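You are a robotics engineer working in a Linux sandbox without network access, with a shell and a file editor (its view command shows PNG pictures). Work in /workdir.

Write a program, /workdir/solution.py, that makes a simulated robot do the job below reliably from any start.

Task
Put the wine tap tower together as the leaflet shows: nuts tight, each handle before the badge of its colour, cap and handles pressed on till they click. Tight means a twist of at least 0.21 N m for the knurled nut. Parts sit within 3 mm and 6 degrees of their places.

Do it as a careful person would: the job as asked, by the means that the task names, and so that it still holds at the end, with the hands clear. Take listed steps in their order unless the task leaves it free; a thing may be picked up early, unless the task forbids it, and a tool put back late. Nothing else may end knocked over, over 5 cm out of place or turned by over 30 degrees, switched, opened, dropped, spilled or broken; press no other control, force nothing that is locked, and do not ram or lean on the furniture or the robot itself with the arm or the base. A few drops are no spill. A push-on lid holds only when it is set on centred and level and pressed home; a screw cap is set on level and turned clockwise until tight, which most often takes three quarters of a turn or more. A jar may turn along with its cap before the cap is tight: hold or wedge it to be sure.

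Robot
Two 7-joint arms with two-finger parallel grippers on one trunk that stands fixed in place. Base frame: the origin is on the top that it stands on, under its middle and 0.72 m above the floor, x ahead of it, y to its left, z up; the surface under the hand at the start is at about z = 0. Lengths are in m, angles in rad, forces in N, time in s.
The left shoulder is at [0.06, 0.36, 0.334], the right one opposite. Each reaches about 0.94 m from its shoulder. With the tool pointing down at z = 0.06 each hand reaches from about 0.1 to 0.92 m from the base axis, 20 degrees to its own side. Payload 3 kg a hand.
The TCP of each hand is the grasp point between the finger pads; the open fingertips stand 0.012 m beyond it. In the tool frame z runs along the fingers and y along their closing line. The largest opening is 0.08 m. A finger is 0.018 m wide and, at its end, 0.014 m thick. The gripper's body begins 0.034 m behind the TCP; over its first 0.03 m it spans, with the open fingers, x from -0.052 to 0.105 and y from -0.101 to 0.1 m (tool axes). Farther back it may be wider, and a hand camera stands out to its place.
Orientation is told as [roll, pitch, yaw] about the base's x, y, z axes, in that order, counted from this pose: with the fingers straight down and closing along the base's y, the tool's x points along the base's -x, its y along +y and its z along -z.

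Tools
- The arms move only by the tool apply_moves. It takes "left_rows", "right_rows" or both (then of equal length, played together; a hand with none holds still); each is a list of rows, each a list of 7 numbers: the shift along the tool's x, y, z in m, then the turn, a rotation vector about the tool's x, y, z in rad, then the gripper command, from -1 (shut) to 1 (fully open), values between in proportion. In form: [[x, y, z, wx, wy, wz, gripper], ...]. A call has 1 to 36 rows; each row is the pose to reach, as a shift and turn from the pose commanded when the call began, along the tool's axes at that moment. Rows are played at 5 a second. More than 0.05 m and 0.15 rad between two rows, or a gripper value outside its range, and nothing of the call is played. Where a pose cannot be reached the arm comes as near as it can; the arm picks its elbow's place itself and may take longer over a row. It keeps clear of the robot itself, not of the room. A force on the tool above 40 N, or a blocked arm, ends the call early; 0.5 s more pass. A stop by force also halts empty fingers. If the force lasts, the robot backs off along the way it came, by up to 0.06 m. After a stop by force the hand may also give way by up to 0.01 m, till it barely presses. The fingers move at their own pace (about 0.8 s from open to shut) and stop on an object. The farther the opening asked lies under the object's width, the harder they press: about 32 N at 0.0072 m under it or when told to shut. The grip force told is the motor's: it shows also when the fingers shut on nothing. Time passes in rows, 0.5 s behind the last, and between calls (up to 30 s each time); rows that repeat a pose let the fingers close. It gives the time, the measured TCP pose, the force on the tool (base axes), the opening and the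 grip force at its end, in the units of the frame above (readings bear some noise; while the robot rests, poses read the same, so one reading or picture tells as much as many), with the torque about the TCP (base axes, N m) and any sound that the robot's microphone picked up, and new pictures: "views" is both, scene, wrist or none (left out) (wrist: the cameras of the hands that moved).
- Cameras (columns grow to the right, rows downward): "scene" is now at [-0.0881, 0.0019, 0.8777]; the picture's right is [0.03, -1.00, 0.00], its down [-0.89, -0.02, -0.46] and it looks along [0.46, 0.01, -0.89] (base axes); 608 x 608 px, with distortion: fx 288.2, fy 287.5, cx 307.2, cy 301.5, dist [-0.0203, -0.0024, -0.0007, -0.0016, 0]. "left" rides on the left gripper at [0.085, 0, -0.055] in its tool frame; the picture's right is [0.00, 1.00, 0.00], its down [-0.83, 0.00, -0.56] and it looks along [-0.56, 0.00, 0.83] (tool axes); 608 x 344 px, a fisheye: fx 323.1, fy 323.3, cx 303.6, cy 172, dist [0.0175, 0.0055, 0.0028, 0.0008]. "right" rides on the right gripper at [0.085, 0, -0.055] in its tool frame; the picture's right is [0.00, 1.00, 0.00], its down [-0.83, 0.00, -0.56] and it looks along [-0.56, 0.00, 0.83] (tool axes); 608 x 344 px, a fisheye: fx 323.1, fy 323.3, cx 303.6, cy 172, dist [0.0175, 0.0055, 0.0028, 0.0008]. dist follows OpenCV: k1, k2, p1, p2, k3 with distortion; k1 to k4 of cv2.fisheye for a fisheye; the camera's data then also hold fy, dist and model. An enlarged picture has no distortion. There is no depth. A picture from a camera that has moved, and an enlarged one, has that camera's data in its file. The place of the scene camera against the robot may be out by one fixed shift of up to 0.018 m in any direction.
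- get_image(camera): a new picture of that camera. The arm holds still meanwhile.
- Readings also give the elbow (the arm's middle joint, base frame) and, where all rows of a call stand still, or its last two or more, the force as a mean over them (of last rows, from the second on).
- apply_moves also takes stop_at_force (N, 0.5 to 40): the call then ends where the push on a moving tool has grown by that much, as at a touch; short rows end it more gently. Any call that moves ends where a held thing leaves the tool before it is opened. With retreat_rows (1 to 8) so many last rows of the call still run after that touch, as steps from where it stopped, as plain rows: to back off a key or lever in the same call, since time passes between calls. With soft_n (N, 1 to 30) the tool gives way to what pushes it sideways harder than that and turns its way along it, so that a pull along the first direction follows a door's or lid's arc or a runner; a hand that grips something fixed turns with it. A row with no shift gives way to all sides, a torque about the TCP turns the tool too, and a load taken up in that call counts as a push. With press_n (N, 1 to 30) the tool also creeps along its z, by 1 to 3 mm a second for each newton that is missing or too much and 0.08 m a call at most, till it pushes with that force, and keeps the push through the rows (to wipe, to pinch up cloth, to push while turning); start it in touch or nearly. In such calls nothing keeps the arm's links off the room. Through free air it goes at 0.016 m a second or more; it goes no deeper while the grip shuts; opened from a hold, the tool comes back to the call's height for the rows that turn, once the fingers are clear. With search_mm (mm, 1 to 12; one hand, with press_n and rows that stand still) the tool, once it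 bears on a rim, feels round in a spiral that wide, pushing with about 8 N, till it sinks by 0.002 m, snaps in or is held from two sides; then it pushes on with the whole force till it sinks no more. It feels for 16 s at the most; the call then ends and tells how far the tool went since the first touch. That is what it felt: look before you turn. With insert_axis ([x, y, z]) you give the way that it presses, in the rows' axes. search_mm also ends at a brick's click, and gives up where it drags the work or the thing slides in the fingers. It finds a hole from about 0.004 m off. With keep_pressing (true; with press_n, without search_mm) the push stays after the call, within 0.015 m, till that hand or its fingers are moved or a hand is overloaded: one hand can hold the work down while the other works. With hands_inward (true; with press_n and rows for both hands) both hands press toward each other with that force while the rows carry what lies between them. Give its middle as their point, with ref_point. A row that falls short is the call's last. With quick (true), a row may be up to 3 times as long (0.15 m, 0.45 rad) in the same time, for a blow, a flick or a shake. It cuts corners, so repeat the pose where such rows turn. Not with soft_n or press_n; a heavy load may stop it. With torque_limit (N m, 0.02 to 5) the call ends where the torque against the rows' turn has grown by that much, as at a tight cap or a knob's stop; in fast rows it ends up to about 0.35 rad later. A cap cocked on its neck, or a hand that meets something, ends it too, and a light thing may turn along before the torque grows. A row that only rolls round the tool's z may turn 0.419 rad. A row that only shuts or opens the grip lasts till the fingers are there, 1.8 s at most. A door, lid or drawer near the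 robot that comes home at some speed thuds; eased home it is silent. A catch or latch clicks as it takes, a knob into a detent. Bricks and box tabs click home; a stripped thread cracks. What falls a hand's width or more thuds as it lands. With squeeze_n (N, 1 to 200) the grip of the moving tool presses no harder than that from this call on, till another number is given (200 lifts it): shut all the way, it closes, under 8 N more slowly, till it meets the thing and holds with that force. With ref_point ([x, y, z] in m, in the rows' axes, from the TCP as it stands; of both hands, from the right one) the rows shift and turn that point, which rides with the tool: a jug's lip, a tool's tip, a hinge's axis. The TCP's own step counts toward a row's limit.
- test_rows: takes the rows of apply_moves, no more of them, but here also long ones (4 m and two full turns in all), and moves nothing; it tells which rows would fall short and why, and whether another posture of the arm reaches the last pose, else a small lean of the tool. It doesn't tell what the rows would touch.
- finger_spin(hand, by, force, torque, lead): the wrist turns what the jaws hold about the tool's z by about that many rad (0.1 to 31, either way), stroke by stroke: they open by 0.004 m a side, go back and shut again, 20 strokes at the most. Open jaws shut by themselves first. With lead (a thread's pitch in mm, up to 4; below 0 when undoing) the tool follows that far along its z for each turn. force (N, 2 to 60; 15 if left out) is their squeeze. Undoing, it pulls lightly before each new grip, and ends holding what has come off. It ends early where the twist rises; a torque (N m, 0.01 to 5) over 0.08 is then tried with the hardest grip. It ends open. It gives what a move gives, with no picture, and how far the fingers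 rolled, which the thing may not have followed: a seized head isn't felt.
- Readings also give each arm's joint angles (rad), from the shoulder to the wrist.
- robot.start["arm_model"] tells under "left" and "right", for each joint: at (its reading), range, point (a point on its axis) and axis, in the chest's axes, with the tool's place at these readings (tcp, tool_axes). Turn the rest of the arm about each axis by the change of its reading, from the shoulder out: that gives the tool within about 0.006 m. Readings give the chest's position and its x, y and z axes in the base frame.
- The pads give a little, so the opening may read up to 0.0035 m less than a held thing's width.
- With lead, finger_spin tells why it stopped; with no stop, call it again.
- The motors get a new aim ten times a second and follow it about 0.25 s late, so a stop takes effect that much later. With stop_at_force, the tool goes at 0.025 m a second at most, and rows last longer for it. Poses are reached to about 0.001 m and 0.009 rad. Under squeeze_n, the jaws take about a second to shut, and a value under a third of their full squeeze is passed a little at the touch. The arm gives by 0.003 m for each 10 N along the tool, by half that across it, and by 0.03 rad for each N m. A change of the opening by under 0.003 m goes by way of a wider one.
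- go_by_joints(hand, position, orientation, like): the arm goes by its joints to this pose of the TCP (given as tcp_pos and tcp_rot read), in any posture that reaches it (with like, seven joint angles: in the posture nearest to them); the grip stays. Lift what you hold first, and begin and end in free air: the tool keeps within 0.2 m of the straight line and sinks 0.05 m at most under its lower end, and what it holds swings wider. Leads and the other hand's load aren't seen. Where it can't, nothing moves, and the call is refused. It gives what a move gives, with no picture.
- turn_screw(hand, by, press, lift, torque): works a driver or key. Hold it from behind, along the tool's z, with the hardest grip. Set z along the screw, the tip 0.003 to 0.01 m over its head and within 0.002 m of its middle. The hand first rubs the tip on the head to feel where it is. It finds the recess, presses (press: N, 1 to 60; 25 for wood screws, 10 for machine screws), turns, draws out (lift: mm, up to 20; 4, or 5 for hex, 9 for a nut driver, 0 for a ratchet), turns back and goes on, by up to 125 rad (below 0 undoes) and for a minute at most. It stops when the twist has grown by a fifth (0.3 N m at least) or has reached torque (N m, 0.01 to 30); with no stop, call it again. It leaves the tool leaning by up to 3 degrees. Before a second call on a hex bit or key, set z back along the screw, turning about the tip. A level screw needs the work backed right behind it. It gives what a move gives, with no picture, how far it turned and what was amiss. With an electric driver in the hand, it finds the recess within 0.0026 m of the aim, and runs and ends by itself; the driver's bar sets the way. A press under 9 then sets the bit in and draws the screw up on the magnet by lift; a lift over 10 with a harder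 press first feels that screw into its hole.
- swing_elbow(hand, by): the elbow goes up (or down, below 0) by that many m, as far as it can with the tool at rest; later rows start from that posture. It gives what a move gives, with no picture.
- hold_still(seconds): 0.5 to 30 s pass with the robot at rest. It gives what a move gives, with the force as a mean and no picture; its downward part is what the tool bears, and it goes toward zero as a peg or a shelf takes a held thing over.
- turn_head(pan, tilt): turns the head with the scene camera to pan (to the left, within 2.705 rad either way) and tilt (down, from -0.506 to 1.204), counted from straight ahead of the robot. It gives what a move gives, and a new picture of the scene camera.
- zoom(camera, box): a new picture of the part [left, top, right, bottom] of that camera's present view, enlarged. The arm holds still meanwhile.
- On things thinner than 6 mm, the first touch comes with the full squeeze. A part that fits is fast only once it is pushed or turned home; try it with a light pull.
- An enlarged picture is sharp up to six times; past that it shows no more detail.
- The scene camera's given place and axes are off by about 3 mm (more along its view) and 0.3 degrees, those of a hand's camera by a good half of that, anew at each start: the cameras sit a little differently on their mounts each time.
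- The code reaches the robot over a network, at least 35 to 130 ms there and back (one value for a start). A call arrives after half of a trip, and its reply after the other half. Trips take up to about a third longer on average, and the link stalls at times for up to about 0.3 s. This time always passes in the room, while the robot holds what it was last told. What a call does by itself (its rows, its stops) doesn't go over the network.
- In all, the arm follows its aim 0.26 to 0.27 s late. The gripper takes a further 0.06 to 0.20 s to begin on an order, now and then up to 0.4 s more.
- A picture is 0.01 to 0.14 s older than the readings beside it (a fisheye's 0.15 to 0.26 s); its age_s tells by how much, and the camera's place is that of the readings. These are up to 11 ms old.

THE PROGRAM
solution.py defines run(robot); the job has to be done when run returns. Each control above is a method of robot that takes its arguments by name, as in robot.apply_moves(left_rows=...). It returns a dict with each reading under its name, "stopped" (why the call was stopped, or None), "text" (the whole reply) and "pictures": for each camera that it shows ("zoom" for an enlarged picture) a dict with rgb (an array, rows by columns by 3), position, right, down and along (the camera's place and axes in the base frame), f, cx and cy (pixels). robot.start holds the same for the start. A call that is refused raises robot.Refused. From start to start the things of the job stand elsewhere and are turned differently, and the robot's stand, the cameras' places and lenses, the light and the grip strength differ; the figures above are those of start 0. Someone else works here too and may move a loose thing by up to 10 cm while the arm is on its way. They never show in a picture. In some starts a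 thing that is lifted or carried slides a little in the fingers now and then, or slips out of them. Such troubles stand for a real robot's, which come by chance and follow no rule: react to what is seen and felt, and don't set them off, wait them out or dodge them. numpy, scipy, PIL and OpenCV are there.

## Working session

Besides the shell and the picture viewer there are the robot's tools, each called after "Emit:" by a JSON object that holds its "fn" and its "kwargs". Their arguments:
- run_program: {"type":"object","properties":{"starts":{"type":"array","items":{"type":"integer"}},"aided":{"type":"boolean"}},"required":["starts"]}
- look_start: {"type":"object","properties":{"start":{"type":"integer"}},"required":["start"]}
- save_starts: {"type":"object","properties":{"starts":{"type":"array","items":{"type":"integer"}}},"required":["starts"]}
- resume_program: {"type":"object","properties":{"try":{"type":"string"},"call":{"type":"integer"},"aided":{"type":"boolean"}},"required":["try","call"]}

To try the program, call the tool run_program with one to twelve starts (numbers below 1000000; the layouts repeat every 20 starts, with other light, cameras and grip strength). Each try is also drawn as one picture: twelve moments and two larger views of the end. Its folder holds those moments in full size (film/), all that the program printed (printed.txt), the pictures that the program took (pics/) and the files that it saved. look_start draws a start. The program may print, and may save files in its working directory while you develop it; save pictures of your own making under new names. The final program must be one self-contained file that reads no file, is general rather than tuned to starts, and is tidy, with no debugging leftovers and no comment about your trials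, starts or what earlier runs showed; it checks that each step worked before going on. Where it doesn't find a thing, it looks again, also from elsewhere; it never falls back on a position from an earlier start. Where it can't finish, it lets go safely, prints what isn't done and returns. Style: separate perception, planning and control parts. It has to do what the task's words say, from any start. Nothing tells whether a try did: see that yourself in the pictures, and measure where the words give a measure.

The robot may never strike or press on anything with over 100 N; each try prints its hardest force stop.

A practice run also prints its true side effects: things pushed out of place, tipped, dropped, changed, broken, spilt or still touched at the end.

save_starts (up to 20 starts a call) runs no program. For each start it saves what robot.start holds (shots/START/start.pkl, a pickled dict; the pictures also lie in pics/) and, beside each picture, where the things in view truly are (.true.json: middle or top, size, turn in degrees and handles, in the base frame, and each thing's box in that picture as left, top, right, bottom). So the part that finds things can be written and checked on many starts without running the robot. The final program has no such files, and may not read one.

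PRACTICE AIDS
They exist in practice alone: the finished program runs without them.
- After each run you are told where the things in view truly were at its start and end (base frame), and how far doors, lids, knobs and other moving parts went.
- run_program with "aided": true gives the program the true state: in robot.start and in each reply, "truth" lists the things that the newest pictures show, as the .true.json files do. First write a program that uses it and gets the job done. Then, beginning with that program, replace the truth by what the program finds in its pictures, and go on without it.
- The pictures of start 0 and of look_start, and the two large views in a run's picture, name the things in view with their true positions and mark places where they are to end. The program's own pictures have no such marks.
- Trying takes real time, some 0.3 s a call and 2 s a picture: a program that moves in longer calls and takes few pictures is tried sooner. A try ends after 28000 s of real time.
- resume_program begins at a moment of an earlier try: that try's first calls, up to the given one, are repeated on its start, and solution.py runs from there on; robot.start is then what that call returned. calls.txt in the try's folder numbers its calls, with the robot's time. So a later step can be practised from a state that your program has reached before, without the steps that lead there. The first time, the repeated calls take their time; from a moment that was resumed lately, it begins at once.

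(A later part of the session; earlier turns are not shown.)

```bash
cd /workdir; cat src/b_*.py src/c_*.py
```

```text
# ======================================================================================
# Perception: pictures and the fitting of models to them
# ======================================================================================

GREYS = {"white", "steel"}
LIKE_SHADES = ({"brass", "yellow"}, {"pink", "red"}, GREYS, {"green"})


class View:
    """An undistorted picture. error: the camera's true shift and turn from its given place, in its own axes."""

    def __init__(self, picture, error, screens):
        """Each of the screens tells which points some known thing hides from an eye."""
        self.rgb = np.asarray(picture["rgb"])
        self.focus, self.centre = picture["f"], np.array([picture["cx"], picture["cy"]])
        self.given_eye = np.asarray(picture["position"], float)
        self.given_axes = np.stack([picture["right"], picture["down"], picture["along"]], axis=1)
        self.screens = screens
        self.tone = np.log(self.rgb.astype(np.float32) + 20)
        self._edges, self._colours = {}, {}
        self.correct(error)

    def correct(self, error):
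        self.eye = self.given_eye + self.given_axes @ error[:3]
        self.axes = self.given_axes @ turn(error[3:])

    def pixel(self, points):
        local = (points - self.eye) @ self.axes
        return self.centre + self.focus * local[..., :2] / np.maximum(local[..., 2:], 1e-3)

    def on_level(self, pixels, height):
        """Where the rays through these pixels come down to that height."""
        flat = (np.asarray(pixels, float) - self.centre) / self.focus
        rays = np.concatenate([flat, np.ones_like(flat[..., :1])], axis=-1) @ self.axes.T
        return self.eye + rays * (height - self.eye[2]) / np.minimum(rays[..., 2:], -0.05)

    def scale(self, point):
        """Pixels to the metre at a point."""
        return self.focus / max((point - self.eye) @ self.axes[:, 2], 1e-3)

    def shows(self, pixels, border=3):
        return ((pixels >= border) & (pixels < np.array(self.rgb.shape[1::-1]) - border)).all(axis=-1)

    def edges(self, blur):
        """For each pixel the direction of its edge, as cosine and sine of the doubled angle; faint edges count less."""
        blur = 2 ** (round(2 * math.log2(max(blur, 1))) / 2)
        if blur not in self._edges:
            down, right = np.gradient(cv2.GaussianBlur(self.tone, (0, 0), blur) * np.float32(blur), axis=(0, 1))
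            xx, yy, xy = (right * right).sum(-1), (down * down).sum(-1), (right * down).sum(-1)
            self._edges[blur] = np.stack([xx - yy, 2 * xy], axis=-1) / (xx + yy + 0.04 ** 2)[..., None]
        return self._edges[blur]

    def colour(self, name):
        """Which pixels have this colour."""
        if name not in self._colours:
            hsv = cv2.cvtColor(cv2.GaussianBlur(self.rgb, (0, 0), 1).astype(np.float32) / 255, cv2.COLOR_RGB2HSV)
            hue, saturation, value = (hsv[..., 0] + 90) % 360 - 90, hsv[..., 1], hsv[..., 2]
            self._colours[name] = {
                "brass": (hue > 22) & (hue < 62) & ((saturation > 0.58) & (value > 0.1) | (hue > 41) & (saturation > 0.25) & (value > 0.6)),
                "yellow": (hue > 28) & (hue < 68) & (saturation > 0.68) & (value > 0.2),
                "green": (hue > 80) & (hue < 175) & (saturation > 0.3),
                "red": (hue > -25) & (hue < 16) & (saturation > 0.65),
                "pink": (hue > -50) & (hue < 14) & (saturation > 0.25) & (saturation <= 0.65) & (value > 0.25),
                "white": (saturation < 0.42) & (value > 0.33),
                "steel": (saturation < 0.42) & (value > 0.2),
            }[name]
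        return self._colours[name]

    def look_up(self, image, pixels):
        column, row = np.moveaxis(np.round(pixels).astype(int), -1, 0)
        return image[np.clip(row, 0, image.shape[0] - 1), np.clip(column, 0, image.shape[1] - 1)]

    def outline(self, body, whole=False):
        """The points of the body's lines that are in sight (or all of them), and the lines' normals in the picture."""
        axes = frame_along(body.axis)
        local, tangents = body.kind.shape.outline((self.eye - body.foot) @ axes)
        points = body.foot + local @ axes.T
        pixels = self.pixel(points)
        strokes = self.pixel(points + 1e-4 * tangents @ axes.T) - pixels
        normals = unit(strokes[:, ::-1] * [1, -1] + 1e-12)
        lengths = np.minimum(1.3e4 * np.linalg.norm(strokes, axis=1) / self.scale(body.middle), 1)
        evenly = np.diff(np.floor(np.cumsum(lengths)), prepend=0) > 0
        seen = evenly & (local[:, 2] >= body.sunk)
        if not whole:
            seen &= self.shows(pixels)
            for screen in self.screens:
                seen &= ~screen(self.eye, points)
        return points[seen], normals[seen]

    def agreement(self, pixels, normals, blur):
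        """How well edges run through these pixels as the normals say, from -1 to 1.

        Lines in a rare direction count for more, or stripes would pass for any oblong thing.
        """
        weights = dot(normals @ np.linalg.inv(normals.T @ normals / len(normals) + 0.1 * np.eye(2)), normals)
        wanted = weights * np.stack([normals[:, 0] ** 2 - normals[:, 1] ** 2, 2 * normals[:, 0] * normals[:, 1]], axis=1)
        return np.einsum("...nk,nk->...", self.look_up(self.edges(blur), pixels), wanted) / weights.sum()

    def coloured(self, body, shifts=np.zeros(2)):
        """The share of the body, moved by so many pixels, that shows its colour."""
        core = body.kind.shape.core
        points = body.place(core[core[:, 2] >= body.sunk])
        return self.look_up(self.colour(body.kind.colour), self.pixel(points) + shifts[..., None, :]).mean(axis=-1)

    def spill(self, body):
        """The share of a thin band round the body that shows its colour, too."""
        points, normals = self.outline(body)
        aside = 0.0012 * normals @ self.axes[:, :2].T
        band = np.concatenate([points + aside, points - aside])[::3]
        band = band[~body.hides(self.eye, band + 0.02 * unit(band - self.eye))]
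        return self.look_up(self.colour(body.kind.colour), self.pixel(band)).sum() / (len(band) + 1)

    def trace(self, body, reach):
        """Pairs points of the body's lines with the edges that lie within reach of them."""
        points, normals = self.outline(body)
        reach = max(reach * self.scale(body.middle), 2.5)
        steps = np.linspace(-1.5 * reach, 1.5 * reach, 49)
        pixels = self.pixel(points)
        if not len(points):
            return points, normals, pixels
        lines = pixels[:, None] + normals[:, None] * steps[:, None]
        sideways = normals[:, None, ::-1] * [1, -1]
        tones = sum(cv2.remap(self.rgb, (lines + side * sideways).astype(np.float32), None, cv2.INTER_LINEAR,
                              borderMode=cv2.BORDER_REPLICATE).astype(np.float32) for side in (-2, -1, 0, 1, 2)) / 5
        pitch = steps[1] - steps[0]
        smooth = max(1.5, 0.8 / pitch)
        slope = np.linalg.norm(gaussian_filter1d(tones, smooth, axis=1, order=1), axis=-1) * smooth
        contrast = slope / (gaussian_filter1d(tones.mean(axis=-1), smooth, axis=1) + 30)
        left, middle, right = slope[:, :-2], slope[:, 1:-1], slope[:, 2:]
        merit = ((middle >= left) & (middle > right)) * np.sqrt(contrast[:, 1:-1]) * np.exp(-(steps[1:-1] / reach) ** 2)
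        rows, best = np.arange(len(points)), merit.argmax(axis=1)
        left, middle, right = left[rows, best], middle[rows, best], right[rows, best]
        offset = steps[best + 1] + pitch * np.clip(0.5 * (left - right) / (left - 2 * middle + right - 1e-9), -1, 1)
        found = (merit[rows, best] > 0) & (contrast[rows, best + 1] > 0.02) & (np.abs(offset) < reach)
        return points[found], normals[found], (pixels + normals * offset[:, None])[found]

    def misfit(self, points, normals, pixels):
        """How far points lie from their edges, in metres."""
        return ((self.pixel(points) - pixels) * normals).sum(axis=1) * ((points - self.eye) @ self.axes[:, 2]) / self.focus


def rate(body, views):
    """How well the pictures bear out that the body is there, from about 0 to 1."""
    scores = []
    for view in views:
        points, normals = view.outline(body)
        if len(points) > 15:
            scores.append(view.agreement(view.pixel(points), normals, 0.0003 * view.scale(body.middle)))
    return float(np.mean(scores)) if scores else 0.0


def best_shift(body, views, shifts, step):
    """The body, moved by that one of the shifts which suits the pictures best. step: how far apart the shifts lie."""
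    total = np.zeros(len(shifts))
    for view in views:
        points, normals = view.outline(body)
        if len(points) > 15:
            few = slice(None, None, math.ceil(len(points) / 120))
            total += view.agreement(view.pixel(points[few] + shifts[:, None]), normals[few], 0.5 * step * view.scale(body.middle))
    return replace(body.moved(shifts[total.argmax()]), score=total.max() / len(views))


def solve(misfits, doubt, tolerance):
    """The change that brings the misfits down. doubt: how large each of its numbers is likely to be."""
    def residuals(change):
        errors = misfits(change * doubt) / tolerance
        return np.concatenate([np.sign(errors) * np.sqrt(np.log1p(errors ** 2)) * 0.35, change])
    return least_squares(residuals, np.zeros(len(doubt)), max_nfev=15).x * doubt


def refine(body, views, doubt, axes=np.eye(3), pivot=None, reaches=(0.0012, 0.0007, 0.0004, 0.0003)):
    """Fits the body to the edges. doubt: how far it may be shifted along, and turned about, the given axes."""
    pivot = body.middle if pivot is None else pivot
    fitted, change = body, np.zeros(6)
    for reach in reaches:
        traces = [view.trace(fitted, reach) for view in views]
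        if sum(len(points) for points, _, _ in traces) < 10:
            break
        back = turn(axes @ change[3:])
        traces = [((points - pivot - axes @ change[:3]) @ back, *rest) for points, *rest in traces]

        def misfits(trial):
            rotation, origin = turn(axes @ trial[3:]), pivot + axes @ trial[:3]
            return np.concatenate([view.misfit(origin + points @ rotation.T, *rest) for view, (points, *rest) in zip(views, traces)])

        change = solve(misfits, np.array(doubt), reach / 4)
        fitted = body.moved(axes @ change[:3], turn(axes @ change[3:]), pivot)
    return replace(fitted, score=rate(fitted, views))


def calibrate(views, body, camera_doubt, body_doubt):
    """Finds a camera's error, and the body's place, from its pictures of that one upright body."""
    sightings = [refine(best_shift(body, [view], grid(span(0.012, 0.0005), span(0.012, 0.0005), [0]), 0.0005), [view],
                        [0.002, 0.002, 0.002, 1e-6, 1e-6, 1e-6]) for view in views]
    traces = [(view, view.trace(seen, 0.0003), seen.foot) for view, seen in zip(views, sightings) if seen.score > 0.45]
    if len(traces) < 4:
        raise Trouble(f"the hand's camera does not find the {body.kind.name}")

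    def misfits(change):
        for view in views:
            view.correct(change[:6])
        return np.concatenate([view.misfit(points - foot + body.foot + change[6:], *rest) for view, (points, *rest), foot in traces])

    doubt = np.array([*camera_doubt, *body_doubt])
    change = least_squares(lambda trial: np.concatenate([misfits(trial * doubt) / 0.0003, trial]), np.zeros(9), loss="soft_l1").x * doubt
    if np.median(np.abs(misfits(change))) > 0.0003:
        raise Trouble("the pictures of the hand's camera do not agree")
    return change[:6], body.moved(change[6:])


def sweep(view, model, least, traces=None):
    """All places in the picture, at the model's height and attitude, where it may be; the best first.

    traces: points of the table that have changed. If they are given, the model has to cover some of them, whatever its colour.
    """
    cell, height = 0.04, model.middle[2]
    rows, columns = view.rgb.shape[:2]
    corners = view.on_level(grid([0, columns], [0, rows]), height)
    low, high = np.maximum(corners.min(axis=0), -0.9), np.minimum(corners.max(axis=0), 0.9)
    leeway = model.kind.leeway
    found = []
    for x, y in grid(np.arange(low[0], high[0] + cell, cell), np.arange(low[1], high[1] + cell, cell)):
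        body = model.moved(np.array([x, y, height]) - model.middle)
        origin, scale = view.pixel(body.middle), view.scale(body.middle)
        if not view.shows(origin, -cell * scale / 2) or traces is not None and traces.query([x, y])[0] > leeway + 0.7 * cell:
            continue
        step = max(0.001, 1 / scale)
        shifts = grid(span(cell / 2, step), span(cell / 2, step), [0])
        slides = view.pixel(body.middle + shifts) - origin
        likely = view.shows(origin + slides, body.kind.shape.radius * scale)
        if traces is not None:
            likely &= traces.query(shifts[:, :2] + [x, y], distance_upper_bound=leeway)[0] < leeway
        if traces is None or body.kind.colour not in GREYS:
            if not view.look_up(view.colour(body.kind.colour), origin + 1.5 * slides[::7]).any():
                continue
            likely &= view.coloured(body, slides) > 0.4
        if likely.any():
            points, normals = view.outline(body, whole=True)
            few = slice(None, None, math.ceil(len(points) / 90))
            scores = view.agreement(view.pixel(points[few]) + slides[likely, None], normals[few], 0.5 * step * scale)
            shifts = shifts[likely]
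            while scores.max() > least:
                best = shifts[scores.argmax()]
                found.append(replace(body.moved(best), score=scores.max()))
                scores[np.linalg.norm(shifts - best, axis=1) < 0.015] = 0
    return apart(found)


def apart(bodies):
    """The best of the bodies, without those that are only poorer sightings of the same things."""
    kept = []
    for body in sorted(bodies, key=lambda body: -body.score):
        if not any(same_thing(body, other) for other in kept):
            kept.append(body)
    return kept


def same_thing(one, other):
    a, b = (np.linspace(body.foot, body.tip, 7)[:, :2] for body in (one, other))
    gaps = np.linalg.norm(a[:, None] - b, axis=-1)
    if not any({one.kind.colour, other.kind.colour} <= shades for shades in LIKE_SHADES):
        return max(gaps.min(axis=0).max(), gaps.min(axis=1).max()) < 0.012
    small, large = sorted(body.kind.shape.radius for body in (one, other))
    return gaps.min() < 0.8 * (large + min(small, 0.008))


# ======================================================================================
# Perception: finding the things
# ======================================================================================

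FIXED = 1e-6        # the doubt of a number that is known
SEEN = 0.62         # the rating from which a part counts as found
FAINT = 0.42        # the same, where something else speaks for its being there


def find_tower(view):
    """The tower, as a round opening with a row of four taps before it, or None."""
    rims = sweep(view, Body(TAP, TAP_HEIGHT * UP), 0.55)
    best, chosen = 0.0, None
    for column in sweep(view, Body(COLUMN, COLUMN_HEIGHT * UP), 0.5)[:5] if len(rims) >= 4 else ():
        for yaw in span(math.pi / 2, 0.02):
            places = column.foot + grid([-COLUMN_SETBACK], TAP_SPACING * (1.5 - np.arange(4)), [0]) @ turn(yaw * UP).T
            taps = [min(rims, key=lambda rim: level_gap(rim.foot, place)) for place in places]
            merit = column.score + sum(tap.score for tap in taps)
            if merit > best and all(level_gap(tap.foot, place) < 0.009 for tap, place in zip(taps, places)):
                best, chosen = merit, Tower(taps, column, [])
    if chosen is None:
        return None
    badge = grid([BADGE_SETBACK], span(0.028, 0.004), BADGE_HEIGHT - TAP_HEIGHT + span(0.01, 0.002)) @ chosen.axes.T
    shares = np.array([[view.look_up(view.colour(colour), view.pixel(tap.foot + badge)).mean() for colour in COLOURS]
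                       for tap in chosen.taps])
    taps, colours = linear_sum_assignment(shares, maximize=True)
    chosen.colours = [COLOURS[colour] for colour in colours]
    return chosen if np.sort(shares[taps, colours])[1] > 0.2 else None


def true_eye(eye, rough, measured):
    """Where the camera really is that saw the tower in the one place, when it stands in the other."""
    seen, real = (np.array([tap.foot for tap in tower.taps]) for tower in (rough, measured))
    return (real - (seen - eye) * level_gap(real[0], real[-1]) / level_gap(seen[0], seen[-1])).mean(axis=0)


def find_leaflet(view):
    """The middle of the leaflet's lower edge, and its axes: through it, to its left, and up along it."""
    corners = np.array([(0, -0.5, 0), (0, 0.5, 0), (0, 0.5, 1), (0, -0.5, 1)]) * [0, LEAFLET_WIDTH, LEAFLET_LENGTH]
    sides = np.roll(corners, -1, axis=0) - corners
    border, along = np.linspace(corners, corners + sides, 25).reshape(-1, 3), np.tile(unit(sides), (25, 1))

    def best_near(middle, yaw, step, count):
        axes, places = turn(yaw * UP) @ turn([0, LEAFLET_LEAN, 0]), middle + grid(span(count * step, step), span(count * step, step), [0])
        strokes = view.pixel(middle + (border + 1e-3 * along) @ axes.T) - view.pixel(middle + border @ axes.T)
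        scores = view.agreement(view.pixel(places[:, None] + border @ axes.T), unit(strokes[:, ::-1] * [1, -1]), 0.6 * step * view.scale(middle))
        return scores.max(), places[scores.argmax()], yaw, axes

    _, middle, yaw, _ = max((best_near(cell, yaw, 0.006, 12) for cell in grid([0.37, 0.52], span(0.45, 0.15), [0]) for yaw in span(0.45, 0.03)),
                            key=lambda sighting: sighting[0])
    _, middle, _, axes = max((best_near(middle, yaw + more, 0.002, 6) for more in span(0.04, 0.01)), key=lambda sighting: sighting[0])
    return middle, axes


def changes(before, after):
    """The points of the table that look otherwise in the second picture than in the first, which was taken from the same place."""
    near = np.ones((3, 3), np.uint8)
    old, new = (cv2.GaussianBlur(view.tone, (0, 0), 1.3) for view in (before, after))
    change = np.maximum(new - cv2.dilate(old, near), cv2.erode(old, near) - new).max(axis=-1)
    return after.on_level(np.argwhere(cv2.morphologyEx(change, cv2.MORPH_OPEN, near) > 0.15)[:, ::-1], 0.015)


def patches(points):
    """Middle and radius of circles that take in the points with a margin; the fullest first."""
    found = []
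    while len(points):
        tree = cKDTree(points)
        near = np.linalg.norm(points - points[tree.query_ball_point(points, 0.03, return_length=True).argmax()], axis=1) < 0.085
        low, high = points[near].min(axis=0), points[near].max(axis=0)
        found.append(((low + high) / 2, 0.06 + (high - low).max() / 2))
        points = points[~near]
    return found


def attitudes(kind, fallen):
    """The ways in which a part may rest on a tray."""
    upright = Body(kind, TRAY_HEIGHT * UP, sunk=kind.sunk)
    others = [replace(upright, sunk=0.0, axis=axis) for tilt, count in kind.rests if fallen for axis in headings(count, tilt)]
    return [upright] + [body.moved((TRAY_HEIGHT - body.lowest) * UP) for body in others]


def candidates(view, kinds, fallen, least, traces=None):
    found = []
    for kind in kinds:
        found += apart([body for model in attitudes(kind, fallen) for body in sweep(view, model, least, traces)])[:8]
    return sorted(found, key=lambda body: -body.score)


def either_way(body):
    """A nut looks much the same from both ends."""
    return [body, body.tilted(-body.axis)] if body.kind is NUT else [body]


def poses_like(body, fallen):
    """The part as it is thought to rest. A fallen one, and any washer, may just as well lean some other way."""
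    if body.kind is WASHER and body.tilt < 0.7:
        return [body.tilted(axis) for axis in (UP.copy(), body.axis, *headings(8, 0.5))]
    if not fallen:
        return [body]
    if body.kind.long and body.tilt > 0.1:
        across = unit(np.cross(UP, body.axis))
        return [body.tilted(swung(body.axis, across, angle)) for angle in span(0.45, 0.15)]
    return [body] + [body.tilted(axis) for axis in headings(6, 0.004 / body.kind.shape.radius) @ frame_along(body.axis).T]


def fit_resting(starts, views, shifts, step, reaches):
    """The resting part, looked for at these shifts from each start. On its foot or head is taken to be likelier than leaning."""
    def merit(fit):
        return fit.score + (0.015 if fit.kind is WASHER else 0.04) * (abs(fit.axis[2]) > 0.995)

    starts = [best_shift(start, views, shifts, step) for start in starts]
    fits = [refine(start, views, [0.003] * 3 + [np.interp(abs(start.axis[2]), [0.6, 0.9, 0.99, 1], [0.15, 0.05, 0.05, 0.01])] * 3, reaches=reaches)
            for start in sorted(starts, key=merit)[-4:]]
    fit = max(fits, key=merit).facing(UP)
    return fit.tilted(UP * np.sign(fit.axis[2])) if abs(fit.axis[2]) > 0.993 else fit


def locate(body, views, fallen):
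    """Height and attitude of a part that the first of the pictures shows."""
    sight = views[0].eye - body.middle
    shifts = grid(span(0.002, 0.001), span(0.002, 0.001), [0])[:, None] + np.arange(-0.012, 0.024, 0.0015)[:, None] * sight / sight[2]
    starts = [pose for end in (either_way(body) if fallen else [body]) for pose in poses_like(end, fallen)]
    fit = fit_resting(starts, views, shifts.reshape(-1, 3), 0.001, (0.002, 0.001, 0.0005))
    return fit.tilted(UP.copy()) if fit.kind is WASHER and fit.tilt < 0.4 else fit


def find_parts(views, kinds, fallen=False, traces=None):
    """The loose parts that two pictures from different places show. On traces, fainter sightings count as well."""
    found = []
    for pair in (views, views[::-1]):
        for guess in candidates(pair[0], kinds, fallen, 0.45 if traces is None else 0.35, traces):
            if not any(body.score > 0.85 and same_thing(guess, body) and guess.score < body.score - 0.1 for body in found):
                body = locate(guess, pair, fallen)
                shares = [view.coloured(body) for view in views]
                if body.score > (SEEN if traces is None else FAINT) and max(shares) > 0.4 and body.lowest > -0.004:
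                    found.append(replace(body, score=body.score + 0.1 * np.mean(shares)))
    return apart(found)


def find_again(body, view):
    """The part in a close picture, if it is still within a few millimetres of where it was; else None."""
    sight, fallen = unit(view.eye - body.middle), body.tilt > 0.1
    coarse, fine = (grid(span(reach, step), span(reach, step), [0]) for reach, step in ((0.008, 0.0007), (0.002, 0.0005)))
    for depth in (0.002, 0.012):
        moved = [best_shift(end.moved(nearer * sight), [view], coarse, 0.0007) for end in either_way(body) for nearer in span(depth, 0.002)]
        fit = max((fit_resting(poses_like(start, fallen), [view], fine, 0.0005, (0.0008, 0.0005, 0.0003, 0.0003))
                   for start in sorted(moved, key=lambda start: -start.score)[:3]), key=lambda fit: fit.score)
        if fit.score > 0.8:
            break
    return fit.facing(body.axis) if fit.score > (FAINT if fallen else 0.55) and view.coloured(fit) > 0.3 else None


def find_mounted(body, view):
    """The part on the tower, in its place or stuck above it."""
    shifts = grid(span(0.0007, 0.0007), span(0.0007, 0.0007), span(0.003, 0.0005))
    starts = [best_shift(body.moved(rise * UP), [view], shifts, 0.0005) for rise in np.arange(0, 0.045, 0.006)]
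    if body.kind is LEVER:
        fits = [refine(start, [view], [0.0004, 0.0004, 0.001, 0.03, 0.03, FIXED], pivot=start.foot) for start in starts]
    else:
        fits = [refine(start, [view], [0.0004, 0.0004, 0.002, 0.01, 0.01, FIXED], reaches=(0.0006, 0.0004, 0.0003)) for start in starts]
    return max(fits, key=lambda fit: fit.score - 3 * abs(fit.foot[2] - body.foot[2]))


def in_place(seen, wanted):
    return np.linalg.norm(seen.foot - wanted.foot) < 0.0022 and seen.tilt < 0.08


def find_in_hand(body, view, position, axes, bias):
    """The held part. It may have slid down or, which is less likely by the bias, have turned between the pads."""
    expected, held = len(view.outline(body)[0]), (position - body.foot) @ body.axis
    level = np.stack([np.cross(axes[:, 1], UP), axes[:, 1], UP], axis=1)

    def merit(fit):
        evidence = fit.score * min(1.0, len(view.outline(fit)[0]) / (0.85 * expected + 1))
        return (evidence + 0.2 * view.coloured(fit) - 0.4 * view.spill(fit) - 0.15 * math.acos(min(1.0, fit.axis @ body.axis))
                - 5 * np.linalg.norm(fit.at(held) - body.at(held)))

    def best(starts, *spans):
        return max((best_shift(start, [view], grid(*spans) @ level.T, 0.0005) for start in starts), key=merit)

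    fine = span(0.0006, 0.0003)
    slid = best((body.moved(-drop * UP) for drop in np.arange(-0.006, 0.025, 0.001)), fine, fine, span(0.0005, 0.00025))
    if slid.score + bias > 0.8:
        return slid
    turned = best((start.moved(np.zeros(3), turn(angle * axes[:, 1]), position) for angle in span(0.6, 0.04) for start in (body, slid)),
                  span(0.002, 0.0004), fine[::2], span(0.003, 0.0005))
    return turned if merit(turned) > merit(slid) + bias / 3 else slid


def behind_fingers(position, axes, opening):
    """A function that tells which points the fingers hide from an eye."""
    low, high = (corners[:3] for corners in hand_blocks(opening))
    low, high = np.concatenate([low, low * [1, -1, 1]]), np.concatenate([high, high * [1, -1, 1]])
    low, high = np.minimum(low, high) - 0.0006, np.maximum(low, high) + 0.0006

    def screen(eye, points):
        start, rays = (eye - position) @ axes, (points - eye) @ axes + 1e-12
        one, other = (low - start) / rays[:, None], (high - start) / rays[:, None]
        enter, leave = np.minimum(one, other).max(axis=2), np.maximum(one, other).min(axis=2)
        return ((enter < leave) & (enter < 1) & (leave > 0)).any(axis=1)
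    return screen


class Cameras:
    """Takes enlarged pictures of places, and keeps the errors of the cameras' mounts."""

    def __init__(self, link, arms):
        self.link, self.arms = link, arms
        self.errors = {name: np.zeros(6) for name in ("scene", *arms)}
        self.lenses = {}
        for name in self.errors:
            self.note(name, link.robot.start["pictures"][name])

    def carrier(self, name):
        return (self.arms[name].position, self.arms[name].axes) if name in self.arms else (np.zeros(3), np.eye(3))

    def note(self, name, picture):
        position, axes = self.carrier(name)
        self.lenses[name] = (picture, (picture["position"] - position) @ axes,
                             axes.T @ np.stack([picture["right"], picture["down"], picture["along"]], axis=1))

    def shift_head(self, rough, measured):
        """Corrects the place of the head's camera by where it saw the tower."""
        _, eye, axes = self.lenses["scene"]
        self.errors["scene"][:3] = (true_eye(eye, rough, measured) - eye) @ axes

    def turn_head(self, pan, tilt):
        self.note("scene", self.link.call("turn_head", pan=pan, tilt=tilt)["pictures"]["scene"])

    def view(self, name, target, radius, known=()):
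        """A picture of what lies within that radius of the target. known: bodies that may hide some of it."""
        picture, mount, mount_axes = self.lenses[name]
        position, axes = self.carrier(name)
        x, y, z = (target - position - axes @ mount) @ axes @ mount_axes
        fisheye, off = picture.get("model") == "fisheye", math.hypot(x, y) + 1e-9
        stretch = math.atan2(off, z) / off if fisheye else 1 / max(z, 0.05)
        size = np.array(picture["rgb"].shape[1::-1])
        half = int(np.clip(picture["f"] * radius / math.hypot(off, z) * (1 if fisheye else 1.1), 40, size.min() // 2))
        middle = np.clip(np.array([picture["cx"], picture["cy"]]) + picture["f"] * stretch * np.array([x, y]), half, size - half)
        box = [int(edge) for edge in (*(middle - half), *(middle + half))]
        screens = [body.hides for body in known]
        if name in self.arms:
            screens.append(behind_fingers(position, axes, self.arms[name].width))
        return View(self.link.call("zoom", camera=name, box=box)["pictures"]["zoom"], self.errors[name], screens)
```

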